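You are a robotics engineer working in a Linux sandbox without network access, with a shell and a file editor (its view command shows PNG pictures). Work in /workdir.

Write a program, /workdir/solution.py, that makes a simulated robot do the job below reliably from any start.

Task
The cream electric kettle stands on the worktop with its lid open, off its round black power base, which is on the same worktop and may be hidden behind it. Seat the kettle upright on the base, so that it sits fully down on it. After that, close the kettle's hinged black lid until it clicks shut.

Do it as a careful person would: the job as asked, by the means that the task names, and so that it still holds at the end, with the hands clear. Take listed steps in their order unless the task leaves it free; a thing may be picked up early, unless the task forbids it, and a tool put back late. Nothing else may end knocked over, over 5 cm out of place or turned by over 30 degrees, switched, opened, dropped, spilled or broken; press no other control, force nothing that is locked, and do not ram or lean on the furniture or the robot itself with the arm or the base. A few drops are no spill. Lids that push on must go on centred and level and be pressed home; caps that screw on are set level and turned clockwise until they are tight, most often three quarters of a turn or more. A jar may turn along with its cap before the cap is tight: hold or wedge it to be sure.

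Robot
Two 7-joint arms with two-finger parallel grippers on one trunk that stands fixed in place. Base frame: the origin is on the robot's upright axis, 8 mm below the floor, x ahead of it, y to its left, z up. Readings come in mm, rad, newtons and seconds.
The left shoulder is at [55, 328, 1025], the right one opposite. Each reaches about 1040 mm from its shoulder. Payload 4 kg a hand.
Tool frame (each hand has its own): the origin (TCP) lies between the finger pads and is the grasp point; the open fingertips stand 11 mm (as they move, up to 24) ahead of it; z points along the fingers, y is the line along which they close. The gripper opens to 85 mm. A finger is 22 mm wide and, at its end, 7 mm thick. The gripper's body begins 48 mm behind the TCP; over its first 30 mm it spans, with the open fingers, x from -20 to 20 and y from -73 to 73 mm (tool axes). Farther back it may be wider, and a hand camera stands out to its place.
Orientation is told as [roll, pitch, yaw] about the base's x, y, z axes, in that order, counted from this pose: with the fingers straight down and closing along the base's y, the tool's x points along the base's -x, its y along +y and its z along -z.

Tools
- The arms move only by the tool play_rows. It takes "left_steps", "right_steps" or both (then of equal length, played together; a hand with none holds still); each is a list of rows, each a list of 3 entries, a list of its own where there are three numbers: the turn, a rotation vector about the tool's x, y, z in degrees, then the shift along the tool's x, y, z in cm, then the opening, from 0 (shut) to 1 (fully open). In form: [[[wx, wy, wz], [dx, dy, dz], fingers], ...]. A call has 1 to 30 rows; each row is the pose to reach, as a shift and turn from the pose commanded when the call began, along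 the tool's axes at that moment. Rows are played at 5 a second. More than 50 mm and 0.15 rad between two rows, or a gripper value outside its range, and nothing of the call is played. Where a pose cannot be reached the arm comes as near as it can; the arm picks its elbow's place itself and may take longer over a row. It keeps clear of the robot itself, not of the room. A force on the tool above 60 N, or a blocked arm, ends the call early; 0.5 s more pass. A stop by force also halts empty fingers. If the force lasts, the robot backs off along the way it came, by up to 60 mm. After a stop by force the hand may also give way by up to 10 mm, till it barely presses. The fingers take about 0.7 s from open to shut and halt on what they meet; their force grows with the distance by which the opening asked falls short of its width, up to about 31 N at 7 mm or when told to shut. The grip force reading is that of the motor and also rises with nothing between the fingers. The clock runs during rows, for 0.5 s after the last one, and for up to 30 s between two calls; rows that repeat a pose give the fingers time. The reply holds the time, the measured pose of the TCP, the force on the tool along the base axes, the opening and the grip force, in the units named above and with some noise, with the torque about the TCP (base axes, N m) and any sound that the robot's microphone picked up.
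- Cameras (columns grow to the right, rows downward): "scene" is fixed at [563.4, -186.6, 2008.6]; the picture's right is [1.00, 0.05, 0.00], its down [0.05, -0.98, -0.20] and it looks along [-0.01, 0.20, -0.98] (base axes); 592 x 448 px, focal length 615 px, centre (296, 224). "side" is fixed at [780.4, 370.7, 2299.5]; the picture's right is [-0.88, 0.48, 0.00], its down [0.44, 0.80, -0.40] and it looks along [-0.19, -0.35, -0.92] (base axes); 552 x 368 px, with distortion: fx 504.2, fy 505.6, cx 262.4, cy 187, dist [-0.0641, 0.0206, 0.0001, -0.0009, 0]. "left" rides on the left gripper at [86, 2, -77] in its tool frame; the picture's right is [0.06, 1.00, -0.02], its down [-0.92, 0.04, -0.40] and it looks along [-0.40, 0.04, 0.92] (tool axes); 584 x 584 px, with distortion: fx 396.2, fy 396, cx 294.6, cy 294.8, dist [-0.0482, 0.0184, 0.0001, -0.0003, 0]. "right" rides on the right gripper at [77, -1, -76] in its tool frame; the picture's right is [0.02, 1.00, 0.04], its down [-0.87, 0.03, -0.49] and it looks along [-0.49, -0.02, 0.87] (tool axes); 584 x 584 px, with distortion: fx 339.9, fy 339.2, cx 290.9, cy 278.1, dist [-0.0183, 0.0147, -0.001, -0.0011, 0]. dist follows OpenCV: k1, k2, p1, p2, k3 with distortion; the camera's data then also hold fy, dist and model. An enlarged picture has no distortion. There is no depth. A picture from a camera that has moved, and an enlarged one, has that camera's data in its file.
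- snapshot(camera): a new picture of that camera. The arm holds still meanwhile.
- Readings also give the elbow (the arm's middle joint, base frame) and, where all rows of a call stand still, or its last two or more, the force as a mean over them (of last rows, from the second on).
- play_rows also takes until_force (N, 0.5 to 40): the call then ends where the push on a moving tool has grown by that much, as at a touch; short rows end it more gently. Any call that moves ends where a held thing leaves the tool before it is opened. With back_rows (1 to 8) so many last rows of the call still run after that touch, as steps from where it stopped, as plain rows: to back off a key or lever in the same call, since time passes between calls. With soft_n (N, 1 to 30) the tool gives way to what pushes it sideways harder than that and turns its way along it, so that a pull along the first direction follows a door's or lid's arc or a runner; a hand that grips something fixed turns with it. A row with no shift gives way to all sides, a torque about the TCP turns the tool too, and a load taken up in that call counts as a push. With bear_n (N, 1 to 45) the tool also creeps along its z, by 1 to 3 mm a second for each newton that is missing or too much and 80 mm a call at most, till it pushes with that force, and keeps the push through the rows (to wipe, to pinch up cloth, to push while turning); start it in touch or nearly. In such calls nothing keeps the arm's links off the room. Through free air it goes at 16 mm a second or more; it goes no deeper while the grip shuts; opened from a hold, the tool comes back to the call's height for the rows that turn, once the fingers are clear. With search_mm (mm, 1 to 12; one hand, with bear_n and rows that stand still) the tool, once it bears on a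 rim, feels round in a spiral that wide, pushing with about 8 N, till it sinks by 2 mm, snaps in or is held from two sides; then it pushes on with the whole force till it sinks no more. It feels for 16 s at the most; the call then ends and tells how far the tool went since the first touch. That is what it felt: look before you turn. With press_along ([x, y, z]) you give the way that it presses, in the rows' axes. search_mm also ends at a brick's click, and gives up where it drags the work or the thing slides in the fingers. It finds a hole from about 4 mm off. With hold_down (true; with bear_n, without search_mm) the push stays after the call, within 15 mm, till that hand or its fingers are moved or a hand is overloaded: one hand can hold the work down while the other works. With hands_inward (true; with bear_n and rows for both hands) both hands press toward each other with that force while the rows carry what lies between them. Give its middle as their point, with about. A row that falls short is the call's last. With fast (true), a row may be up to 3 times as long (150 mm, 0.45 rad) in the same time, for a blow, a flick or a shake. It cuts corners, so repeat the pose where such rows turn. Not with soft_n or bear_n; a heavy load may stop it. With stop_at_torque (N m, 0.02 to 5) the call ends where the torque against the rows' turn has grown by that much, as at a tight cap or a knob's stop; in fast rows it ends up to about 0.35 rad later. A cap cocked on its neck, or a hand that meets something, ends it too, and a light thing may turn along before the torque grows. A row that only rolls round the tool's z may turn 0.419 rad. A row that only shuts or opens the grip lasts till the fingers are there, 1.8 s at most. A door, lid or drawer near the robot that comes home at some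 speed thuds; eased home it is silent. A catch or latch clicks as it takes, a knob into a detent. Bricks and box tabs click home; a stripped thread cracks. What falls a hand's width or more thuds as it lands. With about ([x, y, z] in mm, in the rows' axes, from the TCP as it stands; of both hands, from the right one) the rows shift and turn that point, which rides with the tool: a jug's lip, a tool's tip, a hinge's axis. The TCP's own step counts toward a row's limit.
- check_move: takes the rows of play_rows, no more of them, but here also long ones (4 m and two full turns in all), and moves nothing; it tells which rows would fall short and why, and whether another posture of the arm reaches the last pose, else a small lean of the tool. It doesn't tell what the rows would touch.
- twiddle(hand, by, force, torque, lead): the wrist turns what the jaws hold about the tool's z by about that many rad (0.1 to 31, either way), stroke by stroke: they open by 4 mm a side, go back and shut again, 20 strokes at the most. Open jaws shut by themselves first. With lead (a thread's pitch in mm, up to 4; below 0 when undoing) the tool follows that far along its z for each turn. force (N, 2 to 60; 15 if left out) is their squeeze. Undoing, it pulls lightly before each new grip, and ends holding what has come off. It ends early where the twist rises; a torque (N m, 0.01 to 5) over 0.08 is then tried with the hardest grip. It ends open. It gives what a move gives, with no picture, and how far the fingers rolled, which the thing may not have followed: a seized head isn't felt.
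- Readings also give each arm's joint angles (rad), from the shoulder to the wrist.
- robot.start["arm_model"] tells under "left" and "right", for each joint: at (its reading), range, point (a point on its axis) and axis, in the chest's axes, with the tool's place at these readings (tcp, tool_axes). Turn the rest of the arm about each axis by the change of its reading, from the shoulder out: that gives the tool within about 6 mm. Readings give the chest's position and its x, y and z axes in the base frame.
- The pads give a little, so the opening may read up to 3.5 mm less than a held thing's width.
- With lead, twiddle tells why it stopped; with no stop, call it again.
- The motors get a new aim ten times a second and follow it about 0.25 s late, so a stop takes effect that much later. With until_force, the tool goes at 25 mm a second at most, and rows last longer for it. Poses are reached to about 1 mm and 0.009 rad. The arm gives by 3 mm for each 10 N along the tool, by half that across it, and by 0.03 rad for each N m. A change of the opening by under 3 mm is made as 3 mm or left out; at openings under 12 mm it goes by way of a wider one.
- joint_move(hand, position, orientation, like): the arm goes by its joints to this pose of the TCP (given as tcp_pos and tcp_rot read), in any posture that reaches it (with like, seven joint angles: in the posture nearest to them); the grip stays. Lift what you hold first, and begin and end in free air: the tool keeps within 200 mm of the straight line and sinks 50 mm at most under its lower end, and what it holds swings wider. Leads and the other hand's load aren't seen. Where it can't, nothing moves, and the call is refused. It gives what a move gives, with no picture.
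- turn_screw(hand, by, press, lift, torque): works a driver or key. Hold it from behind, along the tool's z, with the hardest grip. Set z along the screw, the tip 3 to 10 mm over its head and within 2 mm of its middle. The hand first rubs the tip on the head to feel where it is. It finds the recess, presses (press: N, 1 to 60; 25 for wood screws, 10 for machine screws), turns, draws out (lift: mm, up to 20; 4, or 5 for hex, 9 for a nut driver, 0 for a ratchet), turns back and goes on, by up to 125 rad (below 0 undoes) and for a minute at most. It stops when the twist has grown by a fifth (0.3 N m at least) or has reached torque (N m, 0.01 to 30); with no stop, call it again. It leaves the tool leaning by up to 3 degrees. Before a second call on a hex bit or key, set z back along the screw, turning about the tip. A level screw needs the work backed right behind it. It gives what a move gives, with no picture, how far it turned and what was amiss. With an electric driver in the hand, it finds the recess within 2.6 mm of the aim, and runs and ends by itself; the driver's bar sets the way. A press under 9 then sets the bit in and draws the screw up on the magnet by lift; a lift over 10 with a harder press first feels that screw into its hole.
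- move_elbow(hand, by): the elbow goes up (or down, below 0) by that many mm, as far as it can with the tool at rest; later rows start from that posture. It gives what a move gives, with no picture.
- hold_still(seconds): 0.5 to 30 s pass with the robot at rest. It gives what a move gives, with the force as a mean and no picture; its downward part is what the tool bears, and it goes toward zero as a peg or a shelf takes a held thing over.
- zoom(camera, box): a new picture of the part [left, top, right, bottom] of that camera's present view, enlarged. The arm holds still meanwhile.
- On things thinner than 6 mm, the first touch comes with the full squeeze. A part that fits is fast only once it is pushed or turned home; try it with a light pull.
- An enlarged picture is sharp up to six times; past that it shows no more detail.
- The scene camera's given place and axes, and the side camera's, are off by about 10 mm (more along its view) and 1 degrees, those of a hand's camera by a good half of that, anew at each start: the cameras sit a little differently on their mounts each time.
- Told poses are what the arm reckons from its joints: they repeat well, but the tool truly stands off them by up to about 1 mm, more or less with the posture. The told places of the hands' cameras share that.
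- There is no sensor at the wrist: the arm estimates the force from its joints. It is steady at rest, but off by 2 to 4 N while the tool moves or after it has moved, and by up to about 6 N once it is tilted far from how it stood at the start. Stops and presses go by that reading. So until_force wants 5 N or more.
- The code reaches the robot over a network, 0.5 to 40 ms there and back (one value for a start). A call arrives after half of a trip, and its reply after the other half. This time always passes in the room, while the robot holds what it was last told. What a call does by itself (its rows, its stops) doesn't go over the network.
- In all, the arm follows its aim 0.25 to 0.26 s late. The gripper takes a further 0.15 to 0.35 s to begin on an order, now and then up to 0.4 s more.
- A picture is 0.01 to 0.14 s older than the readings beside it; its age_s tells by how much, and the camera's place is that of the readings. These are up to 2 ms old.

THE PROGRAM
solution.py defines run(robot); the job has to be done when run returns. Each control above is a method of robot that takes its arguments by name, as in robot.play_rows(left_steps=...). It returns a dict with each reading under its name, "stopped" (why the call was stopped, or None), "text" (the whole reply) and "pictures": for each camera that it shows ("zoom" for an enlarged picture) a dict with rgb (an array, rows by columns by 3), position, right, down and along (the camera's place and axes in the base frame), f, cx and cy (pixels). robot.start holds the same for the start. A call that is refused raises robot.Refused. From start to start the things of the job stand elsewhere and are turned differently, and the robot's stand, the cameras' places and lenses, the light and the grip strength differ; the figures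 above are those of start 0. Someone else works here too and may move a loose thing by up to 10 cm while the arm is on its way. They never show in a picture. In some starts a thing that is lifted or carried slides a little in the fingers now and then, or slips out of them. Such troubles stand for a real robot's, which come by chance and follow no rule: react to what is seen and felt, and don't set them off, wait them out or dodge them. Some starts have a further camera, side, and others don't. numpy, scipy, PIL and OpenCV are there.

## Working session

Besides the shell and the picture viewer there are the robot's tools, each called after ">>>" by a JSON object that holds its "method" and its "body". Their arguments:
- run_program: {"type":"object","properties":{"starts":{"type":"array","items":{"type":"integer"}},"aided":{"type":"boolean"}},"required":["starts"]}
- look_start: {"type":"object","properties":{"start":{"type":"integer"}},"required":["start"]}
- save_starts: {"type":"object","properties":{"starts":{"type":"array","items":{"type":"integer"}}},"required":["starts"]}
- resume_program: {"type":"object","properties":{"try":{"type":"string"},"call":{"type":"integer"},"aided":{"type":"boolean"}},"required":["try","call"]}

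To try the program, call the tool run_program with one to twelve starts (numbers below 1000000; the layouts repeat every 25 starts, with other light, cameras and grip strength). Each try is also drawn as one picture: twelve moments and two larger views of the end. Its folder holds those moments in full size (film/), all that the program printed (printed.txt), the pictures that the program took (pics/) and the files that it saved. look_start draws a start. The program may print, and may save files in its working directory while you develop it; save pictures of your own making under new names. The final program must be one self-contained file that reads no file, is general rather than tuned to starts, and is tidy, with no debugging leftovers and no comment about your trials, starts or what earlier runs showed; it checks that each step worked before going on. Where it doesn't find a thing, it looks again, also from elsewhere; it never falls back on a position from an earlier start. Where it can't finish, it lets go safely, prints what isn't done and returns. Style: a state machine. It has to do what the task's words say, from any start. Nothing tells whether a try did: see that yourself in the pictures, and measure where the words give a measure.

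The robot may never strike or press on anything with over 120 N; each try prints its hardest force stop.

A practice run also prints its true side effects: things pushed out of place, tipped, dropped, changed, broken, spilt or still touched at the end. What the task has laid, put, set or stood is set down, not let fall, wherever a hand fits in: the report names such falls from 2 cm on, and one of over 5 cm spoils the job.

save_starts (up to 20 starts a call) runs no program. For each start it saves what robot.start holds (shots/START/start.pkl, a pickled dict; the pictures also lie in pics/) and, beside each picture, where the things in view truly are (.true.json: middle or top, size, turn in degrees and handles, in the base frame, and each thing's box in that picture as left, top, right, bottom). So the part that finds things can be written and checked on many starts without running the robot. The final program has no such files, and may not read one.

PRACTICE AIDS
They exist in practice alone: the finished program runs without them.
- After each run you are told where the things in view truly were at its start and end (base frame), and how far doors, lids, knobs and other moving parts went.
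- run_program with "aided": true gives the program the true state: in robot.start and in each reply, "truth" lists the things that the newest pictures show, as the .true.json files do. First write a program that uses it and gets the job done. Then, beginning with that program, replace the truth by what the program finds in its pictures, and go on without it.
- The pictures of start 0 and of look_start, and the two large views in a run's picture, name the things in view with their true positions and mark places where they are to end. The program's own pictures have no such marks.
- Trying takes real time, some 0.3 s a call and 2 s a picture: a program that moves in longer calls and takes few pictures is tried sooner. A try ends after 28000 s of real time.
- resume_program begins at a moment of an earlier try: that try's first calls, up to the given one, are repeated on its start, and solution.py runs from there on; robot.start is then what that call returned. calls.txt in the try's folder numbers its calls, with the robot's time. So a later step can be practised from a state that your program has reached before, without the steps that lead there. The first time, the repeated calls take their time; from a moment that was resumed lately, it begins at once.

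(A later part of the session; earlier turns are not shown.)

```bash
cd /workdir && cat mk.sh && cat src/f_job.py
```

```text
#!/bin/bash
# mk.sh [trace|crutch]
cd /workdir; cat src/a_head.py src/b_shape.py src/c_arm.py src/d_sight.py src/e_plan.py src/f_job.py > solution.py
[ "$1" = trace ] && cat dev/trace.py >> solution.py
[ "$1" = crutch ] && sed 's/^CRUTCH=False/CRUTCH=True/' dev/trace.py >> solution.py
python3 -c "import ast;ast.parse(open('solution.py').read())"; wc -l solution.py
# --------------------------------------------------------------- the states

BAR_WIDTHS = (17.0, 37.0)
PLAIN_CORD, FAINT_CORD = 0.35, 0.2
MOST_SETBACKS, MOST_STATES = 7, 150


class Job:
    """Each state is a method that acts, checks the result and returns the next state."""

    def __init__(self, robot):
        self.arms = [Arm(robot, side) for side in ("left", "right")]
        self.sight = Sight(robot, self.arms)
        self.planner = Planner(self.arms, self.sight)
        self.move = None       # the move for which a hand is at the handle
        self.grip = None       # that hand's pose in the kettle's frame, while it holds it
        self.legs = self.misfits = 0
        self.untouched = True  # till it is gripped, the kettle stands level on the worktop
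        self.pressed = self.clicked = False

    # What the states share.

    @property
    def layout(self):
        return self.sight.layout

    @property
    def seated(self):
        if self.layout is None:
            return False
        off = self.layout.kettle[:3, 3] - self.layout.base - SEAT_HEIGHT * UP
        return np.hypot(*off[:2]) < 7.5 and abs(off[2]) < 3.0 and lean(self.layout.kettle) < 1.8

    @property
    def shut(self):
        return self.pressed and self.layout.lid < (8.0 if self.clicked else LID_RESTING / 2)

    @property
    def hooked(self):
        return np.linalg.norm(apply(self.layout.kettle, TOP_BAR) - self.move.arm.aim[:3, 3]) < 45

    def look(self, kettle=None):
        """Look at the things; where they are not found, look again from elsewhere with an idle hand."""
        expected = self.layout if kettle is None else self.layout._replace(kettle=kettle)
        idle = [arm for arm in self.arms if apart(arm.aim, lookout(arm))[0] < 140]
        for number in (3, 1, None):
            if self.sight.look(expected, self.untouched):
                return
            for arm in idle if number else ():
                self.travel(arm, lookout(arm, number))
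        raise Setback("kettle or base was not found")

    def travel(self, arm, goal):
        if steps(arm.aim, goal, 3, 2) > 1:
            for pose, joints in self.planner.route(arm, goal):
                arm.hop(pose, joints)

    def unmoved(self, before):
        """Look, and tell whether the kettle is still where it was."""
        self.look()
        return steps(before, self.layout.kettle, 12, 6) == 1

    def close_in(self, arm, goal):
        """Take a hand near the kettle, watching it; tell whether it stayed in place."""
        kettle = self.layout.kettle
        for other in self.arms:
            if other is not arm:
                self.travel(other, lookout(other))
        for pose, joints in self.planner.route(arm, goal):
            arm.hop(pose, joints)
            if apart(pose, goal)[0] < 200 and not self.unmoved(kettle):
                return False
        return True

    def bring(self, kettle, pace, **options):
        """Move the held kettle to this pose, then see how it lies in the hand."""
        arm = self.move.arm
        done = arm.glide(kettle @ self.grip, pace, np.linalg.inv(self.grip), **options)
        self.look(arm.pose @ np.linalg.inv(self.grip))
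        self.grip, loose = np.linalg.inv(self.layout.kettle) @ arm.aim, arm.width < BAR_WIDTHS[0]
        if loose and not (self.hooked and lean(self.layout.kettle) > 3):
            self.grip = None
            raise Setback("the kettle slipped out of the hand")
        if loose or steps(self.grip, self.move.grip, 24, 26) > 1:
            raise Setback("the kettle slid too far in the hand")
        return done

    def let_go(self):
        """Open the hand and draw it out of the handle; tell whether the kettle was seen to stay behind."""
        arm, kettle = self.move.arm, self.layout.kettle
        if arm.opening < LOOSE_OPENING:
            arm.grip(LOOSE_OPENING)
        if self.grip is not None:
            kettle = arm.aim @ np.linalg.inv(self.grip)
            arm.glide(entry(kettle, self.move), 8)
            arm.grip(HOOK_OPENING)
        unladen = arm.load
        arm.glide(backed(arm.aim, STANDOFF), 10, until_force=14)
        seen = self.sight.look(self.layout._replace(kettle=kettle), self.untouched)
        if self.hooked if seen else arm.load > unladen + 4.5:
            arm.grip(0)
            self.grip = self.move.grip
            raise Setback("the hand caught in the handle")
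        self.move = self.grip = None
        arm.swing(0)
        return seen

    def set_down(self):
        """Stand the held kettle on the worktop, clear of the base."""
        arm, base, about = self.move.arm, self.layout.base, np.linalg.inv(self.grip)
        rest = upright(arm.aim @ about, base[2])
        if np.linalg.norm(rest[:3, 3] - base) < 215:
            rest[:2, 3] = base[:2] + 215 * unit(self.sight.first.kettle[:2, 3] - base[:2])
            for kettle in (arm.aim @ about, rest):
                arm.glide(upright(kettle, base[2] + CARRY_LIFT) @ self.grip, 10, about)
        arm.glide(shifted(rest, -UP) @ self.grip, 4, about, until_force=20)

    def withdraw(self):
        """Leave the kettle standing and take both hands clear."""
        if self.grip is not None:
            self.set_down()
        if self.move:
            self.let_go()
        for arm in self.arms:
            try:
                self.travel(arm, lookout(arm))
            except Setback:
                self.rear_up(arm)

    def rear_up(self, arm):
        """From any posture: raise the whole arm, then turn its wrist to face the worktop."""
        raised = arm.joints
        raised[1] = min(raised[1], 0.0)
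        for goal in (raised, arm.posture(lookout(arm))):
            count = int(np.ceil(np.abs(goal - arm.joints).max() / 1.1 - 0.05))
            for joints in np.linspace(arm.joints, goal, count + 1)[1:]:
                arm.hop(arm.forward(joints)[0], joints)

    # The states.

    def unfold(self):
        """Turn each wrist over, out at the side, so that the hand faces the worktop."""
        for arm in self.arms:
            if arm.aim[0, 3] > 380:
                arm.follow([shifted(arm.aim, (x, 0, 0)) for x in np.linspace(0, 370 - arm.aim[0, 3], 10)])
            arm.grip(HOOK_OPENING)
            self.rear_up(arm)
        return self.survey

    def survey(self):
        """Look from three pairs of places, which also shows how the cameras sit."""
        seen = []
        for number in (0, 1, 2, 3, 0, 1):
            for arm in self.arms:
                self.travel(arm, lookout(arm, number))
            if self.sight.look(self.layout, self.untouched):
                seen.append(self.sight.last_views)
            if len(seen) == 3:
                cord = self.sight.likeliest_cord(sum(seen, []))
                self.sight.cord = cord if cord.plainness > (FAINT_CORD if self.misfits else PLAIN_CORD) else None
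                return self.decide
        raise Setback("kettle or base was not found")

    def decide(self):
        """Choose the next step from what was last seen."""
        if not self.seated:
            return self.approach
        if self.layout.lid > 45:
            return self.tip_lid
        return self.finish if self.shut else self.press_lid

    def approach(self):
        """Choose a move, and take its hand to just before the handle."""
        move = self.planner.next_move()
        move.arm.grip(HOOK_OPENING)
        if not self.close_in(move.arm, backed(entry(self.layout.kettle, move), STANDOFF)):
            return self.decide
        self.move = move
        return self.grasp

    def grasp(self):
        """Put a finger through the handle and shut the jaws on its top bar."""
        arm = self.move.arm
        for gap in (45, 0):
            kettle = self.layout.kettle
            if not arm.glide(backed(entry(kettle, self.move), gap), until_force=12):
                raise Setback("the hand met something on its way into the handle")
            if not self.unmoved(kettle):
                return self.release
        self.untouched = False
        arm.grip(LOOSE_OPENING)
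        cocked = self.layout.kettle @ self.move.grip
        if arm.posture(cocked) is not None:
            arm.glide(cocked, 8)
        arm.grip(0)
        if not BAR_WIDTHS[0] < arm.width < BAR_WIDTHS[1]:
            raise Setback("the fingers missed the handle")
        self.grip, self.legs = np.linalg.inv(self.layout.kettle) @ arm.aim, 0
        return self.lift

    def lift(self):
        """Level the kettle just above where it stood, where it cannot tilt far while the grip beds in."""
        arm, height = self.move.arm, self.layout.kettle[2, 3] + droop(self.layout.kettle) + FIRST_LIFT
        for _ in range(9):
            level = upright(self.layout.kettle, height)
            if arm.posture(level @ self.grip) is None:
                # The wrist is at its stop; veering about the foot's front edge frees it.
                level = level @ frame(TOE, 10 * arm.sign) @ frame(-TOE)
            self.bring(level, 4)
            if lean(self.layout.kettle) < 1.8:
                return self.carry
        raise Setback("the grip does not hold the kettle level")

    def carry(self):
        """One leg of the way: level and high enough first, then on toward the goal."""
        base, kettle, _ = self.layout
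        if self.move.onto_base:
            self.follow_base()
        height = base[2] + (CARRY_LIFT if self.move.onto_base or np.hypot(*(kettle[:2, 3] - base[:2])) < 190
                            else TURN_LIFT)
        here, hover = upright(kettle, height), upright(arrival(self.move), height)
        self.legs += 1
        tolerance = 2.0 + 0.2 * self.legs if self.move.onto_base else 12.0
        if steps(kettle, hover, tolerance, tolerance) == 1:
            return self.clear_cord if self.move.cord else self.lower
        if self.legs > 14:
            raise Setback("the kettle could not be brought over its place")
        if height - kettle[2, 3] + droop(kettle) > (7 if self.move.onto_base else TURN_LIFT):
            self.bring(here, 6)
            return self.carry
        if steps(here, hover, RUN_IN + 20, 10) > 1:
            hover = upright(gate(self.move), height)
        elif self.move.onto_base:
            self.move.arm.swing(self.move.swing)
        if not self.bring(between(here, hover, 1 / steps(here, hover, 120, 60)), 12):
            raise Setback("the arm was stopped while it carried the kettle")
        return self.carry

    def follow_base(self):
        """Keep the move's goal on the base; plan the landing anew if that has been moved."""
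        move, seat = self.move, self.layout.base + SEAT_HEIGHT * UP
        if np.linalg.norm(seat - move.goal[:3, 3]) > 10:
            move = self.planner.best(self.layout.kettle, self.planner.landings(move._replace(worth=40.0)))
            if move is None:
                raise Setback("the base was moved out of this grip's reach")
        self.move = move._replace(goal=frame(seat, angles(move.goal)[0]))

    def clear_cord(self):
        """Dip the foot's edge into the seat beside the cord, and ease the cord out over the rim with it."""
        (first, kettle, _), bearing = self.layout, self.move.cord.bearing
        yaw, place = angles(self.move.goal)[0], kettle[:2, 3]
        for _ in range(12):
            dipped = frame((*place, first[2] + RIM_HEIGHT + 2.0), bearing, 3.5) @ frame(yaw=yaw - bearing)
            self.bring(dipped, 3, until_force=16)
            base, kettle, _ = self.layout
            off = base[:2] - kettle[:2, 3]
            if np.hypot(*off) < 2.5:
                self.move = self.move._replace(goal=frame(base + SEAT_HEIGHT * UP, yaw))
                return self.lower
            if np.linalg.norm(base - first) > 35:
                break
            place = kettle[:2, 3] + min(np.hypot(*off), 15.0) * unit(off)
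        raise Setback("the cord does not give way")

    def lower(self):
        """Set the kettle down; on the base it must sink fully into the seat."""
        self.bring(shifted(self.move.goal, -1.5 * UP), 4, until_force=20)
        off = self.layout.kettle[:3, 3] - self.layout.base - SEAT_HEIGHT * UP
        if not self.move.onto_base or (np.hypot(*off[:2]) < 6.0 and off[2] < 3.0):
            return self.release
        self.misfits += 1
        if self.misfits % 2 == 0:
            raise Setback("the kettle does not sit down on its base")
        return self.carry

    def release(self):
        return self.decide if self.let_go() else self.recover

    def tip_lid(self):
        """Push the upright lid from behind with the shut fingers, so that it swings down."""
        kettle = self.layout.kettle
        arm, (start, end) = self.planner.stroke(
            [[kettle @ frame((x, 0, 245), 180 + offset, pitch) @ frame((-15, 0, 0)) for x in (135, 25)]
             for offset in range(-90, 91, 15) for pitch in (10, 25)])
        arm.grip(0)
        if self.close_in(arm, start):
            arm.glide(end, 6, until_force=10)
            arm.glide(shifted(between(start, arm.aim, 0.8), 35 * UP))
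            self.look()
            if self.layout.lid > 45:
                raise Setback("the lid did not swing down")
        return self.decide

    def press_lid(self):
        """Bear down on the knob with the side of the shut fingers, harder each time, till it clicks."""
        def over(lid, height, yaw, pitch):
            knob = apply(frames(self.layout._replace(lid=lid))[LID], (KNOB_MIDDLE, 0, KNOB_PROFILE[-1][1]))
            return frame(knob + height * UP, yaw, pitch) @ frame((-8, 0, 11))

        arm, (start, end) = self.planner.stroke(
            [[over(self.layout.lid, 35, yaw, pitch), over(0, -4, yaw, pitch)]
             for yaw in range(-90, 46, 15) for pitch in (5, 15, 25)])
        arm.grip(0)
        if self.close_in(arm, start) and self.layout.lid < 45:
            arm.glide(end, 4, until_force=12)
            for force in (10, 16, 24, 33, 44):
                if arm.clicked:
                    break
                down = TOOL_AXES @ arm.aim[:3, :3].T @ -UP
                arm.follow([arm.aim] * 12, bear_n=force, press_along=down.tolist())
            self.pressed, self.clicked = True, arm.clicked
            arm.glide(start)
            self.look()
            if not self.shut:
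                raise Setback("the lid did not click shut")
        return self.decide

    def finish(self):
        """Take the hands clear, and see that the job still holds."""
        self.withdraw()
        self.look()
        return None if self.seated and self.shut else self.decide

    def recover(self):
        self.withdraw()
        return self.survey

    def give_up(self):
        self.withdraw()


def run(robot):
    """Run the states; after a setback, withdraw and look again, and after too many, give up."""
    job = Job(robot)
    state, setbacks = job.unfold, 0
    for count in itertools.count():
        if state is None or setbacks > MOST_SETBACKS + 2:
            break
        if setbacks >= MOST_SETBACKS or count >= MOST_STATES:
            state = job.give_up
        try:
            state = state()
        except (Setback, robot.Refused) as trouble:
            print("Setback in %s: %s" % (state.__name__, trouble))
            state, setbacks = job.recover, setbacks + 1
    print("The kettle is seated on its base." if job.seated else "Not done: the kettle is not seated on its base.")
    print("The lid is shut." if job.shut else "Not done: the lid has not clicked shut.")
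```

```bash
cd /workdir && cat src/a_head.py src/b_shape.py src/e_plan.py
```

```text
"""Seat the electric kettle on its power base, then click its lid shut.

The kettle and the base are found by fitting their outlines to the pictures of
all cameras.  The kettle is carried by the top bar of its handle with one finger
through the loop, which holds it level.  Lengths are in mm, angles in degrees
(joint angles in rad), places in the robot's base frame.
"""
import itertools
from collections import namedtuple

import cv2
import numpy as np
from scipy.linalg import block_diag
from scipy.ndimage import gaussian_filter1d, map_coordinates, maximum_filter
from scipy.spatial import ConvexHull
from scipy.spatial.transform import Rotation

UP = np.array([0.0, 0.0, 1.0])


class Setback(Exception):
    """A step did not work out."""


# ---------------------------------------------------------------- geometry

def unit(v):
    return v / np.maximum(np.linalg.norm(v, axis=-1, keepdims=True), 1e-9)


def wrap(angle):
    return (angle + 180.0) % 360.0 - 180.0


def frame(place=(0, 0, 0), yaw=0.0, pitch=0.0, roll=0.0):
    """A 4 x 4 pose."""
    pose = np.eye(4)
    pose[:3, :3] = Rotation.from_euler("ZYX", [yaw, pitch, roll], degrees=True).as_matrix()
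    pose[:3, 3] = place
    return pose


def angles(pose):
    """Yaw, pitch and roll of a pose."""
    return Rotation.from_matrix(pose[:3, :3]).as_euler("ZYX", degrees=True)


def apply(pose, points):
    return np.asarray(points, float) @ pose[:3, :3].T + pose[:3, 3]


def shifted(pose, by):
    return frame(by) @ pose


def between(a, b, share):
    turn = angles(a) + share * wrap(angles(b) - angles(a))
    return frame(a[:3, 3] + share * (b[:3, 3] - a[:3, 3]), *turn)


def apart(a, b):
    """Distance and angle between two poses."""
    turn = Rotation.from_matrix(a[:3, :3].T @ b[:3, :3]).magnitude()
    return np.linalg.norm(a[:3, 3] - b[:3, 3]), np.degrees(turn)


def steps(a, b, length, angle):
    """How many steps of at most that length and angle lead from a to b."""
    distance, turn = apart(a, b)
    return max(1, int(np.ceil(max(distance / length, turn / angle))))


def lean(pose):
    return np.degrees(np.arccos(np.clip(pose[2, 2], -1.0, 1.0)))


# ------------------------------------------------------------------ shapes

# The kettle's frame has its origin in the middle of the foot and x toward the handle.
# The lid's frame has its origin in the hinge.  Profiles list (radius, height).
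BASE_PROFILE = [(89.7, 1.5), (90, 22.5)]
FOOT_PROFILE = [(77.8, 2), (77.8, 15)]
BODY_PROFILE = [(78.5, 16.5), (77.3, 40), (73, 90), (68, 140), (59.5, 195.8)]
MOUTH_PROFILE = [(58.5, 195.5), (58.5, 196.3)]
LID_PROFILE = [(53.2, -6), (59, -1.2), (57.8, 2.2), (45.7, 5.7), (20, 9)]
KNOB_PROFILE = [(11.2, 19.5), (11.2, 25.5), (8.5, 27.5)]
HANDLE_LINE = [(60, 177.5, 11.5), (84.5, 180, 11.8), (102.5, 179.7, 11.8), (115, 171, 11.8), (121.2, 158, 11.6),
               (124, 115, 11.1), (126.4, 71, 10.6), (122, 56.7, 10.6), (111, 46.5, 10.7),
               (72.5, 35.8, 11)]  # x, z, half thickness
HANDLE_WIDTH = 22.2
HINGE = (61.6, 0.0, 199.0)
LID_MIDDLE, LID_FRONT, KNOB_MIDDLE = -61.3, -102.3, -75.0
SWITCH_BEARING, SWITCH_BOX = -60.0, [(96.7, 125.6), (-12.4, 12.4), (21, 24)]
SPOUT = [(-88, 9, 201), (-88, 9, 194), (-34, 51, 198), (-34, 51, 190), (-65, 12, 160)]

TOP_BAR, TOE = np.array([87.0, 0.0, 179.5]), np.array([-77.0, 0.0, 0.0])
LID_OPEN, LID_RESTING = 82.0, 3.0
SEAT_HEIGHT, RIM_HEIGHT = 16.2, 24.0

BASE, KETTLE, LID = range(3)
DARK, VAGUE, PALE = -1, 0, 1

Layout = namedtuple("Layout", "base kettle lid")  # the base's place, the kettle's pose, the lid's angle


def frames(layout):
    """The poses of base, kettle and lid."""
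    return np.array([frame(layout.base), layout.kettle, layout.kettle @ frame(HINGE, pitch=layout.lid)])


def lathe(profile, x=0.0, sides=48):
    turn = np.linspace(0, 2 * np.pi, sides, endpoint=False)
    return np.vstack([np.column_stack([x + r * np.cos(turn), r * np.sin(turn), np.full(sides, z)])
                      for r, z in profile])


def handle_pieces():
    line = np.array([(x, 0, z) for x, z, _ in HANDLE_LINE], float)
    along = unit(np.diff(line, axis=0))
    across = np.cross(unit(np.vstack([along[:1], along]) + np.vstack([along, along[-1:]])), (0, 1, 0))
    circle = lathe([(1, 0)], sides=16)
    rings = [middle + circle[:, :1] * half * out + circle * (0, HANDLE_WIDTH / 2, 0)
             for middle, out, (_, _, half) in zip(line, across, HANDLE_LINE)]
    return [np.vstack(pair) for pair in zip(rings, rings[1:])]


class Shapes:
    """Base, kettle and lid as convex pieces, each with an owner and a shade."""

    def __init__(self):
        switch = apply(frame(yaw=SWITCH_BEARING), list(itertools.product(*SWITCH_BOX)))
        pieces = [(BASE, DARK, lathe(BASE_PROFILE)),
                  (KETTLE, DARK, lathe(FOOT_PROFILE)),
                  (KETTLE, PALE, lathe(BODY_PROFILE)),
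                  (KETTLE, PALE, lathe(MOUTH_PROFILE)),
                  (KETTLE, VAGUE, np.vstack([SPOUT, np.multiply(SPOUT, (1, -1, 1))])),
                  (KETTLE, DARK, switch),
                  *[(KETTLE, DARK, piece) for piece in handle_pieces()],
                  (LID, DARK, np.maximum(lathe(LID_PROFILE, LID_MIDDLE), (LID_FRONT, -np.inf, -np.inf))),
                  (LID, DARK, lathe(KNOB_PROFILE, KNOB_MIDDLE, 16))]
        owners, shades, corners = zip(*pieces)
        faces = [np.unique(ConvexHull(points).equations.round(4), axis=0) for points in corners]
        self.owner, self.shade = np.array(owners), np.array(shades)
        self.corners, self.faces = np.vstack(corners), faces
        self.piece = np.repeat(np.arange(len(pieces)), [len(points) for points in corners])

    def placed(self, layout):
        """All corners in the base frame."""
        corners = np.empty_like(self.corners)
        for owner, pose in enumerate(frames(layout)):
            own = self.owner[self.piece] == owner
            corners[own] = apply(pose, self.corners[own])
        return corners

    def first_hit(self, layout, owners, eye, rays):
        """For each ray, the piece that it meets first and how far along; infinity where none."""
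        poses = frames(layout)
        hits = np.full((len(self.faces), len(rays)), np.inf)
        for piece in np.flatnonzero(np.isin(self.owner, owners)):
            pose, faces = poses[self.owner[piece]], self.faces[piece]
            normals = faces[:, :3] @ pose[:3, :3].T
            slope = normals @ rays.T + 1e-12
            along = -(normals @ (eye - pose[:3, 3]) + faces[:, 3])[:, None] / slope
            enter = np.where(slope < 0, along, 0.0).max(axis=0)
            leave = np.where(slope > 0, along, np.inf).min(axis=0)
            hits[piece] = np.where(enter < leave, enter, np.inf)
        return hits.argmin(axis=0), hits.min(axis=0)


def kettle_balls(layout):
    """Balls (x, y, z, radius) that fill the kettle."""
    body = np.array([(0, 0, 40, 82), (0, 0, 80, 76), (0, 0, 120, 72), (0, 0, 160, 72), (-72, 0, 188, 26)]
                    + [(x, 0, z, 18) for x, z, _ in HANDLE_LINE], float)
    lid = np.array([(x, y, 4, 22) for x in (-28, -61, -94) for y in (-40, 0, 40)] + [(KNOB_MIDDLE, 0, 20, 14)])
    for balls, pose in zip((body, lid), frames(layout)[KETTLE:]):
        balls[:, :3] = apply(pose, balls[:, :3])
    return np.vstack([body, lid])


# ---------------------------------------------------------------- planning

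HOOK_OPENING, LOOSE_OPENING = 50.0, 39.0
STANDOFF = 100.0
FIRST_LIFT, TURN_LIFT, CARRY_LIFT = 12.0, 15.0, RIM_HEIGHT + 13.0
RUN_IN = 90.0
CORD_BERTH = 88.0  # from the kettle's axis to a cord that its foot must miss
SHOULDER_STRENGTH = 36.3  # N m
# Poses of the left hand (place, yaw, pitch, roll) that overlook the worktop; it waits in the first.
LOOKOUTS = [((430, 270, 1290), -42, 20, 0), ((430, 320, 1220), -60, 24, 70),
            ((400, 210, 1260), -22, 27, -70), ((470, 210, 1400), -38, 35, 0)]

# Angles between fingers and bar at which the hand fits, and how well each holds.
HOOKS = {70: 38, 82: 35, 94: 27, 104: 20, 110: 8}
# The kettle's weight would cock the jaws on the bar, so they are shut already cocked by as much.
COCKED = frame(TOP_BAR, pitch=11) @ frame(-TOP_BAR)

# A way to move the kettle: the hand's pose in its frame, where it ends, the elbow's swing there,
# whether that is on the base, and a cord that is in the way.
Move = namedtuple("Move", "worth arm grip goal swing onto_base cord", defaults=(None, 0, False, None))


def lookout(arm, number=0):
    place, yaw, pitch, roll = LOOKOUTS[number]
    return frame(np.multiply(place, (1, arm.sign, 1)), yaw * arm.sign, pitch, roll * arm.sign)


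def hook(offset):
    """The hand on the handle's top bar, in the kettle's frame, jaws closing vertically.

    At offset 0 the fingers would point along the bar; the camera is on the outer side.
    """
    bar = TOP_BAR + (0.3 * max(0.0, abs(offset) - 90), 0, 0)
    return frame(bar, 180 + offset, 0, -90 * np.sign(offset)) @ frame((-5, 0, 0))


def entry(kettle, move):
    """The hand's pose in the handle before it is cocked."""
    return kettle @ np.linalg.inv(COCKED) @ move.grip


def arrival(move):
    """Where the kettle comes down: at the goal, or beside a cord that lies across it."""
    if move.cord is None:
        return move.goal
    return shifted(move.goal, apply(frame(yaw=move.cord.bearing), (move.cord.distance - CORD_BERTH, 0, 0)))


def gate(move):
    """Where the kettle has ended its turn and the elbow swings aside; its arrival, if it need not."""
    toward = unit((move.goal[:3, 3] - move.arm.shoulder) * (1, 1, 0))
    return shifted(arrival(move), -RUN_IN * toward * bool(move.swing))


def backed(pose, by):
    return pose @ frame((-by, 0, 0))


def upright(pose, height):
    return frame((*pose[:2, 3], height), angles(pose)[0])


def droop(kettle):
    """How far the lowest point of the kettle's foot lies under its middle."""
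    return -TOE[0] * np.sin(np.radians(lean(kettle)))


def ball_gap(a, b):
    return np.min(np.linalg.norm(a[:, None, :3] - b[:, :3], axis=2) - a[:, 3:] - b[:, 3])


class Planner:
    """Chooses grips and ways that the arms can manage without meeting anything."""

    def __init__(self, arms, sight):
        self.arms, self.sight = arms, sight
        self.waiting = {arm: arm.balls(arm.posture(lookout(arm))) for arm in arms}

    def solids(self):
        """Boxes to keep out of: all but the lane in which kettle and base were found."""
        far, top = np.inf, self.sight.learnt[0]
        if self.sight.layout is None:
            return [((520, -far, -far), (far, far, top + 360))]
        kettle, base = self.sight.first.kettle[:3, 3], self.sight.first.base
        back = max(base[0] + 100, self.sight.layout.base[0] + 100, kettle[0] + 350)
        return [((420, -far, -far), (base[0] - 190, far, top + 40)),
                ((420, -far, -far), (far, far, top - 20)),
                ((590, -far, -far), (far, min(kettle[1] - 185, base[1] - 150), top + 360)),
                ((base[0] - 20, base[1] + 150, -far), (far, far, top + 190)),
                ((back, -far, -far), (far, far, far))]

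    def room(self, arm, joints, layout):
        """The least gap from an arm in this posture to the solids, the other arm and the layout's kettle."""
        balls = arm.balls(joints)
        others = [waiting for other, waiting in self.waiting.items() if other is not arm]
        gaps = [np.linalg.norm(balls[:, :3] - np.clip(balls[:, :3], low, high), axis=1) - balls[:, 3]
                for low, high in self.solids()]
        return min(np.min(gaps), ball_gap(balls, np.vstack(others + ([kettle_balls(layout)] if layout else []))))

    def ease(self, arm, poses, swing=0.0, layout=None):
        """How easily an arm holds all these poses, up to 40; not above 0 where it cannot."""
        least = min(40.0, *[arm.spare_reach(pose) - 6.0 for pose in poses])
        for pose in poses:
            joints = arm.posture(pose, swing) if least > 0 else None
            if joints is None:
                return 0.0
            play = np.minimum(joints - arm.range[:, 0], arm.range[:, 1] - joints)[[0, 1, 4, 5, 6]].min()
            least = min(least, 200 * (play - 0.1), 200 * (-joints[5] - 0.1), 2 * self.room(arm, joints, layout))
        return least

    def leg(self, arm, a, b, gap):
        """Hops from a to b that keep that gap, or None."""
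        count = steps(a, b, 150, 35)
        hops, before = [], arm.joints if a is arm.aim else arm.posture(a)
        for share in np.arange(1, count + 1) / count:
            pose = between(a, b, share)
            joints = arm.posture(pose)
            if joints is None or any(self.room(arm, posture, self.sight.layout) < gap
                                     for posture in np.linspace(before, joints, 8)[1:]):
                return None
            hops.append((pose, joints))
            before = joints
        return hops

    def route(self, arm, goal):
        """Hops that take an empty hand to the goal."""
        def exits(pose):
            return [[], [backed(pose, 100)], [shifted(pose, 120 * UP)], [shifted(backed(pose, 100), 220 * UP)],
                    [shifted(pose, (-60, 90 * arm.sign, 110)), shifted(pose, (-200, 190 * arm.sign, 170))]]

        joints = arm.posture(goal)
        if joints is None:
            raise Setback("the %s arm cannot reach its goal" % arm.side)
        room = min(self.room(arm, posture, self.sight.layout) for posture in (arm.joints, joints))
        ways = [[arm.aim] + out + middle + into[::-1] + [goal]
                for out, middle, into in itertools.product(exits(arm.aim), ([], [lookout(arm)]), exits(goal))]
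        ways.sort(key=lambda way: sum(apart(a, b)[0] + 30 for a, b in zip(way, way[1:])))
        for gap, way in itertools.product(np.unique(np.minimum(room - 3, (8, 25)))[::-1], ways):
            legs = list(itertools.takewhile(bool, (self.leg(arm, a, b, gap) for a, b in zip(way, way[1:]))))
            if len(legs) == len(way) - 1:
                return sum(legs, [])
        raise Setback("the %s arm has no free way" % arm.side)

    def spare_strength(self, move, kettle, swing):
        joints = move.arm.posture(kettle @ move.grip, swing)
        return 0.0 if joints is None else SHOULDER_STRENGTH - move.arm.shoulder_torque(joints, kettle[:3, 3])

    def handling(self, move, kettle):
        """The move, worth no more than taking or leaving the kettle there with its grip is easy."""
        inside = entry(kettle, move)
        way_in = self.ease(move.arm, [inside, backed(inside, STANDOFF)], move.swing)
        cocking = self.ease(move.arm, [kettle @ move.grip], move.swing)
        if kettle is not move.goal:
            cocking = max(cocking, 5.0)  # at a pinch the kettle can be taken with the jaws level
        return move._replace(worth=min(move.worth, way_in, cocking))

    def landings(self, hold):
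        """Ways for this hold to end on the base; neither handle nor switch may point at the wall."""
        found = []
        for yaw in range(105, 241, 9):
            goal = frame(self.sight.layout.base + SEAT_HEIGHT * UP, yaw)
            # Far out, the shoulder bears the kettle only with the elbow swung aside.
            for swing in (0, 30, -30, 45, -45, 60, -60):
                move = self.handling(hold._replace(goal=goal, swing=swing, onto_base=True, cord=self.sight.cord), goal)
                if move.worth <= 0 or self.ease(move.arm, [arrival(move) @ move.grip], swing) <= 0:
                    continue
                strength = 22 * min(self.spare_strength(move, place, swing) for place in (goal, arrival(move)))
                liking = 1 - abs(yaw - 180) / 700 - abs(swing) / 400
                found.append(move._replace(worth=min(move.worth, strength) * liking))
                if strength > 40:
                    break
        return [move for move in found if move.worth > 0]

    def best(self, start, moves):
        """The most worthy of these moves whose whole way from start is free, or None."""
        for move in sorted(moves, key=lambda move: -move.worth):
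            way = [between(start, gate(move), share) @ move.grip for share in np.linspace(0.2, 1, 6)]
            if (move.worth > 0 and self.ease(move.arm, way) > 0 and self.spare_strength(move, gate(move), 0) > 0
                    and all(self.ease(move.arm, way[-1:], share * move.swing) > 0 for share in (0.5, 0.75, 1))):
                return move
        return None

    def seating(self, start, holds, landings):
        picks = [self.handling(hold, start).worth for hold in holds]
        return self.best(start, [move._replace(worth=min(pick, move.worth) + 0.1 * max(pick, move.worth))
                                 for pick, moves in zip(picks, landings) if pick > 0 for move in moves])

    def next_move(self):
        """Onto the base if that is easy, else a turn on the worktop that makes it so."""
        start = self.sight.layout.kettle
        holds = [Move(worth, arm, COCKED @ hook(side * offset))
                 for arm in self.arms for offset, worth in HOOKS.items() for side in (1, -1)]
        landings = [self.landings(hold) for hold in holds]
        options = [self.seating(start, holds, landings)]
        if options[0] is None or options[0].worth < 15:
            picks = [self.handling(hold, start) for hold in holds]
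            for yaw in range(75, 226, 15):
                turned = frame(self.turning_place(), yaw)
                turn = self.best(start, [self.handling(pick._replace(goal=turned), turned)
                                         for pick in picks if pick.worth > 0])
                after = turn and self.seating(turned, holds, landings)
                if after:
                    options.append(turn._replace(worth=0.5 * min(turn.worth, after.worth) + 0.1 * after.worth))
        if not any(options):
            raise Setback("handle or base is out of reach")
        return max(filter(None, options), key=lambda move: move.worth)

    def turning_place(self):
        """Where the kettle stood at first, unless the base has come too near."""
        base, kettle, _ = self.sight.layout
        free = np.linalg.norm(self.sight.first.kettle[:3, 3] - base) > 215
        return upright(self.sight.first.kettle if free else kettle, base[2])[:3, 3]

    def stroke(self, strokes):
        """The arm and the stroke (a free hand pose and one on the lid) that suit each other best."""
        def worth(option):
            arm, (start, end) = option
            ease = min(self.ease(arm, [start], layout=self.sight.layout), self.ease(arm, [end]), 30.0)
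            distance, turn = apart(arm.aim, start)
            return ease / (1 + distance / 2000 + turn / 1000)

        best = max(itertools.product(self.arms, strokes), key=worth)
        if worth(best) <= 0:
            raise Setback("the lid is out of reach")
        return best
```

```bash
cd /workdir && cat src/c_arm.py && grep -n "cord\|Cord" src/d_sight.py
```

```text
# -------------------------------------------------------------------- arms

# Hand poses have x along the fingers, y across the jaws and z toward the camera.
TOOL_AXES = np.array([[0.0, 0.0, 1.0], [0.0, -1.0, 0.0], [1.0, 0.0, 0.0]])
TOOL_AT_ZERO = np.diag([-1.0, 1.0, -1.0])
FULL_OPENING = 85.0
HAND_BALLS = np.array([
    (-70, 0, 0, 26), (-105, 0, 0, 42), (-155, 0, 0, 48), (-205, 0, 0, 48), (-255, 0, 0, 50),
    (-309, 0, 0, 58), (-120, 0, -50, 26), (-165, 22, 58, 30), (-165, -22, 58, 30),
    (-85, 0, 86, 28)], float)
WEIGHTS = np.array([19.4, 19.6, 11.7, 9.3])  # N, lumped at elbow, wrist, TCP and kettle


def ball_joint(turn, sign):
    """A rotation as three turns about z, y and z; the middle one has the given sign."""
    return (np.arctan2(sign * turn[1, 2], sign * turn[0, 2]), sign * np.arccos(np.clip(turn[2, 2], -1.0, 1.0)),
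            np.arctan2(sign * turn[2, 1], -sign * turn[2, 0]))


class Arm:
    """One arm: its kinematics, its bulk and its moves."""

    def __init__(self, robot, side):
        self.robot, self.side = robot, side
        self.sign = 1.0 if side == "left" else -1.0
        model = robot.start["arm_model"][side]
        chest = frame(robot.start["chest position"])
        chest[:3, :3] = np.transpose(robot.start["chest axes"])
        self.at = np.array(model["at"])
        self.range = np.array(model["range"])
        self.points = apply(chest, model["point"])
        self.axes = unit(np.array(model["axis"]) @ chest[:3, :3].T)
        self.hand = frame(apply(chest, model["tcp"]))
        self.hand[:3, :3] = chest[:3, :3] @ np.transpose(model["tool_axes"]) @ TOOL_AXES
        self.shoulder, elbow, wrist = self.points[[1, 3, 5]]
        self.upper = np.linalg.norm(elbow - self.shoulder)
        self.fore = np.linalg.norm(wrist - elbow)
        self.hand_length = np.linalg.norm(self.hand[:3, 3] - wrist)
        self.reply = robot.start
        self.opening = min(self.width, FULL_OPENING)
        self.aim = self.pose

    @property
    def pose(self):
        pose = frame(self.reply[self.side + "_tcp_pos"])
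        turn = Rotation.from_euler("xyz", self.reply[self.side + "_tcp_rot"]).as_matrix()
        pose[:3, :3] = turn @ TOOL_AT_ZERO @ TOOL_AXES
        return pose

    @property
    def joints(self):
        return np.array(self.reply[self.side + "_joint angles"])

    @property
    def width(self):
        return self.reply[self.side + "_grip_width"]

    @property
    def load(self):
        return -self.reply[self.side + "_wrist_force"][2]

    @property
    def clicked(self):
        return "click" in str(self.reply.get("heard"))

    def forward(self, joints):
        """The hand's pose, and the joints' places and axes, at these angles."""
        chain, places, axes = np.eye(4), [], []
        turns = Rotation.from_rotvec(self.axes * (joints - self.at)[:, None]).as_matrix()
        for point, axis, turn in zip(self.points, self.axes, turns):
            places.append(apply(chain, point))
            axes.append(chain[:3, :3] @ axis)
            link = np.eye(4)
            link[:3, :3], link[:3, 3] = turn, point - turn @ point
            chain = chain @ link
        return chain @ self.hand, np.array(places), np.array(axes)

    def spare_reach(self, pose):
        wrist = apply(pose, (-self.hand_length, 0, 0))
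        return self.upper + self.fore - np.linalg.norm(wrist - self.shoulder)

    def posture(self, pose, swing=0.0):
        """Joint angles for a hand pose, or None; the elbow is on top, or swung aside by `swing`."""
        wrist = apply(pose, (-self.hand_length, 0, 0)) - self.shoulder
        for _ in range(3):
            span = min(np.linalg.norm(wrist), self.upper + self.fore - 1.0)
            cosine = (span ** 2 - self.upper ** 2 - self.fore ** 2) / (2 * self.upper * self.fore)
            bend = np.arccos(np.clip(cosine, -1.0, 1.0))
            rise = np.arctan2(self.fore * np.sin(bend), self.upper + self.fore * np.cos(bend))
            bearing, stoop = np.arctan2(wrist[1], wrist[0]), np.arctan2(np.hypot(*wrist[:2]), wrist[2]) - rise
            upper = Rotation.from_rotvec(np.radians(swing) * unit(wrist)) * Rotation.from_euler("ZY", [bearing, stoop])
            joints = np.array([*ball_joint(upper.as_matrix(), np.sign(stoop)), bend, 0.0, 0.0, 0.0])
            joints[[0, 2]] *= np.sign([self.axes[0] @ UP, self.axes[2] @ (self.points[3] - self.shoulder)])
            straight, _, axes = self.forward(joints)
            basis = np.column_stack([np.cross(axes[5], axes[4]), axes[5], axes[4]])
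            joints[4:] = ball_joint(basis.T @ pose[:3, :3] @ straight[:3, :3].T @ basis, -1.0)
            joints[6] *= np.sign(axes[6] @ axes[4])
            miss = pose[:3, 3] - self.forward(joints)[0][:3, 3]
            wrist = wrist + miss
        inside = np.all(joints > self.range[:, 0] + 0.1) and np.all(joints < self.range[:, 1] - 0.1)
        return joints if inside and np.linalg.norm(miss) < 3.0 else None

    def shoulder_torque(self, joints, kettle):
        """What the shoulder's motor bears (N m) in this posture, with the kettle at that place."""
        hand, places, axes = self.forward(joints)
        levers = np.array([places[3], places[5], hand[:3, 3], kettle]) - places[1]
        return abs(np.cross(WEIGHTS @ levers, UP) @ axes[1]) / 1000.0

    def balls(self, joints=None):
        """Balls (x, y, z, radius) that fill the fingers, the hand and the arm."""
        hand, places, _ = self.forward(self.joints if joints is None else joints)
        half = self.width / 2
        finger = np.array([(10, half + 4, 0, 14), (-8, half + 5, 0, 15),
                           (-30, half + 14, 0, 19), (-60, half / 2 + 33, 0, 25)])
        balls = np.vstack([finger, finger * (1, -1, 1, 1), HAND_BALLS])
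        balls[:, :3] = apply(hand, balls[:, :3])
        links = np.vstack([np.linspace(places[1], places[3], 7), np.linspace(places[3], places[5], 6)])
        return np.vstack([balls, np.column_stack([links, np.full(len(links), 55.0)])])

    def rows(self, poses):
        """Rows of play_rows that lead through these hand poses."""
        rows = []
        for pose in poses:
            step = np.linalg.inv(self.aim) @ pose
            turn = TOOL_AXES @ Rotation.from_matrix(step[:3, :3]).as_rotvec(degrees=True)
            shift = TOOL_AXES @ step[:3, 3] / 10.0
            rows.append([turn.tolist(), shift.tolist(), self.opening / FULL_OPENING])
        return rows

    def note(self, reply, aim):
        """Take in the reply to a move; tell whether the move ran to its end."""
        self.reply = reply
        done = not reply["stopped"] and "out of reach" not in reply["text"]
        self.aim = aim if done else self.pose
        return done

    def follow(self, poses, **options):
        for first in range(0, len(poses), 30):
            part = poses[first:first + 30]
            reply = self.robot.play_rows(**{self.side + "_steps": self.rows(part)}, **options)
            if not self.note(reply, part[-1]):
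                return False
        return True

    def glide(self, goal, pace=12.0, about=np.eye(4), **options):
        """Move with a soft start and end, so that the frame `about` of the hand goes straight."""
        a, b = self.aim @ about, goal @ about
        count = steps(a, b, pace, pace / 3) + 1
        shares = (1 - np.cos(np.pi * np.arange(1, count + 1) / count)) / 2
        back = np.linalg.inv(about)
        return self.follow([between(a, b, share) @ back for share in shares], **options)

    def grip(self, opening):
        self.opening = opening
        self.follow([self.aim] * 3)

    def hop(self, pose, joints):
        """A short move by the joints, into the given posture."""
        turn = Rotation.from_matrix(pose[:3, :3] @ TOOL_AXES @ TOOL_AT_ZERO).as_euler("xyz")
        reply = self.robot.joint_move(hand=self.side, position=pose[:3, 3].tolist(),
                                      orientation=turn.tolist(), like=joints.tolist())
        if not self.note(reply, pose):
            raise Setback("the %s arm was stopped on its way" % self.side)

    def swing(self, angle):
        """Swing the elbow to this angle with the hand at rest, unless the wrist would have to flip."""
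        goal = self.posture(self.aim, angle)
        change = np.inf if goal is None else np.abs(goal - self.joints).max()
        if change < 2.4:
            for joints in np.linspace(self.joints, goal, 1 + round(change / 0.25))[1:]:
                self.hop(self.aim, joints)


16:Cord = namedtuple("Cord", "bearing distance plainness")
94:        """A mask of the pixels on or beside something as thin as a cord."""
168:        self.layout = self.first = self.last_views = self.cord = None
325:    def likeliest_cord(self, views):
326:        """The line across the seat on which these views agree best that a cord lies there."""
341:        return Cord(bearings[turn], distances[out], plainness.max())
```

```bash
cd /workdir && ls runs | tail -40; ls dev; cat dev/trace.py; cat dev/exp2.py
```

```text
016_start63
017_start25
017_start26
017_start27
017_start30
017_start33
017_start36
018_start25
018_start26
018_start27
018_start30
018_start33
018_start36
019_start30
019_start36
020_start14
020_start15
020_start16
020_start17
020_start18
020_start19
020_start20
020_start21
020_start22
020_start23
020_start24
021_start15
021_start17
021_start18
022_start15
023_start15
024_start15
025_start15
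027_start15
028_start15
029_start15
030_start15
031_start15
032_start15
033_start15
cam.py
crop.py
crop2.py
e1.py
e2.py
e3.py
e4.py
exp1.py
exp2.py
exp3.py
exp4.py
exp5.py
exp6.py
job0.py
kin.py
leans.sh
lib0.py
margins.py
mkstate.py
model3.py
off.py
resume_head.py
rimtest.py
shape1.py
shape2.py
sight_truth.py
sliptest.py
solution_020.py
src_016
src_pinch
state15.py
state15a.py
state15b.py
sub.py
t1.py
t_cord.py
t_cord0.py
t_cordplan.py
t_cordplan2.py
t_force.py
t_lay.py
t_mc.py
t_mc0.py
t_mem.py
t_plan.py
t_prop.py
t_reach.py
t_replay.py
t_rsum.py
t_show.py
t_swiv.py
t_torque.py
t_why.py
t_why2.py
t_why3.py
trace.py
xs.py


# ---- development tracing
import pickle, time
np.set_printoptions(precision=1,suppress=True,linewidth=200)
CRUTCH=False
import builtins
def print(*a):
    with open('log.txt','a') as f: builtins.print(*a,file=f)
    if str(a[0]).startswith(('Setback','The ','Not ','  PLAN')): builtins.print(*a)
def _tl(tr,old):
    base,ket,lid=old if old else (None,None,None); T={x['name']:x for x in tr}
    if 'kettle' in T:
        x=T['kettle'];a=np.radians(x['yaw']); ket=frame(np.array([x['centre'][0],x['centre'][1],x['foot_top_z'][0] if x['tilt']==0 else x['centre'][2]-98])-31.5*np.array([np.cos(a),np.sin(a),0]),x['yaw']); _tl.tilt=x['tilt']
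    if 'kettle lid' in T: lid=T['kettle lid']['now']
    for x in tr:
        if x['name']=='kettle base': _tl.byaw=x['yaw']; base=np.array(x['top'])-16.6*UP if 'top' in x else np.array(x['centre'])-12*UP
    return Layout(base,ket,lid)
class _Robot:
    def __init__(s,r): s.r=r; s.start=r.start; s.Refused=r.Refused; s.shots=[]; s.T=None
    def __getattr__(s,n):
        def call(**k):
            try: L=getattr(s.r,n)(**k)
            except s.Refused as e: print('    REFUSED',n,e); raise
            if n=='zoom':
                s.shots.append((k['camera'],L['pictures']['zoom'],L.get('truth')))
                if 'truth' in L: s.T=_tl(L['truth'],s.T)
            else:
                h=k.get('hand') or ('left' if 'left_steps' in k else 'right')
                if n=='play_rows' or L['stopped'] or L.get('heard'): print('   ',n[:4],h,L['t'],L[h+'_tcp_pos'],'F',L[h+'_wrist_force'],'w',L[h+'_grip_width'],L[h+'_grip_force'],np.array(L[h+'_joint angles']),L['stopped'] or '',L.get('heard',''),'OOR' if 'out of reach' in L['text'] else '', L['text'].split('chest axes')[-1].split('\n',1)[-1] if 'bear_n' in k else '')
            return L
        return call
_views,_look,_fit,_run,_next=Sight.views,Sight.look,Sight.fit,run,Planner.next_move
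def views(s,region):
    s.robot.shots=[]; v=_views(s,region); s.rec.append(dict(shots=s.robot.shots,middle=region.mean(0))); return v
def look(s,expected=None,standing=False):
    s.rec=[]; t=time.process_time(); ok=_look(s,expected,standing); T=s.robot.T; n=s.n=getattr(s,'n',-1)+1
    pickle.dump(dict(rec=s.rec,balls=np.vstack([a.balls() for a in s.arms]),expected=expected and tuple(expected),standing=standing,truth=T and tuple(T)),open('look%02d.pkl'%n,'wb'))
    if ok: s.quality=[q for l,q in s.Q if l is s.layout][0]
    L=s.layout if ok else s.last[2]; txt='  look %d %s x%d %s %.1fs'%(n,ok,len(s.rec),s.quality,time.process_time()-t)
    if T:
        txt+=' ERR base %s ket %s yaw %.1f lean %.1f/%s lid %.1f/%.1f'%(L.base-T.base,L.kettle[:3,3]-T.kettle[:3,3],wrap(angles(L.kettle)[0]-angles(T.kettle)[0]),lean(L.kettle),_tl.tilt,L.lid,T.lid)
        txt+=' byaw %s %s off %s'%(_tl.byaw,T.base[:2],L.kettle[:3,3]-L.base)
        if CRUTCH: s.layout=T; s.first=s.first or T; ok=True
    else: txt+=' base %s ket %s yaw %.1f lean %.1f lid %.1f'%(L.base,L.kettle[:3,3],angles(L.kettle)[0],lean(L.kettle),L.lid)
    print(txt); return ok
_match=Sight.match
def match(s,*a):
    m=_match(s,*a); s.ms.append(m); return m
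def fit(s,views,*a):
    s.ms=[]; f=_fit(s,views,*a); M=s.ms[-len(views):]; s.last=(views,M,f.layout); s.Q=getattr(s,'Q',[])[-8:]
    close=np.concatenate([m[2] for m in M])&(abs(s.misses(views,M,f.layout))<1.5); o=np.concatenate([np.where(m[0].dark,s.shapes.owner[m[0].piece],-1) for m in M])
    s.quality=[(int(close[o==k].sum()),int((o==k).sum())) for k in range(3)]; s.Q.append((f.layout,s.quality)); s.last=(0,0,f.layout); return f
Sight.match,Sight.fit=match,fit
def next_move(s,*a):
    t=time.process_time(); m=_next(s,*a); print('  PLAN %.1f'%m.worth,m.arm.side,'offset %.0f'%wrap(angles(m.grip)[0]-180),'from',s.sight.layout.kettle[:3,3],'%.0f'%angles(s.sight.layout.kettle)[0],'to',m.goal[:3,3],'%.0f'%angles(m.goal)[0],'swing',m.swing,'%.1fs'%(time.process_time()-t)); return m
Sight.views,Sight.look,Planner.next_move=views,look,next_move
_cord=Sight.likeliest_cord
def cord(s,v):
    c=_cord(s,v); print('  PLAN cord %d %d %.2f'%c); return c
Sight.likeliest_cord=cord
def _state(name):
    f=getattr(Job,name)
    def g(s): print(name.upper()); return f(s)
    g.__name__=name; setattr(Job,name,g)
for _n in 'unfold survey clear_cord approach grasp lift carry lower release tip_lid press_lid finish recover give_up'.split(): _state(_n)
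def run(robot):
    pickle.dump({k:v for k,v in robot.start.items()},open('start.pkl','wb')); _run(_Robot(robot))

def run(robot):
    job=_job(robot,1,70,123,-30,(120,24,.5)); L,R=job.arms
    base=job.layout.base
    prop=frame(base,133)@frame((92,0,13),165,26,-40)@frame((-24,0,0))
    L.grip(0)
    a=L.aim; g=backed(prop,90)
    for s in (0.25,0.5,0.75,1):
        p=between(a,g,s); j=L.posture(p); print('gap',ball_gap(L.balls(j),R.balls()),ball_gap(L.balls(j),kettle_balls(job.layout))); L.hop(p,j)
    j=L.posture(prop); print('gap',ball_gap(L.balls(j),R.balls()),ball_gap(L.balls(j),kettle_balls(job.layout)))
    Rb=R.balls(R.posture(job.move.goal@job.grip,-30))
    print('gap at goal',ball_gap(L.balls(j),Rb),ball_gap(L.balls(j),kettle_balls(job.layout._replace(kettle=job.move.goal))))
    L.glide(backed(prop,6),8,until_force=10)
    job.look()
    try:
        job.clear_cord(); print(job.lower())
    except Setback as e: print('Setback',e)
    L.glide(g,8); job.look()
```

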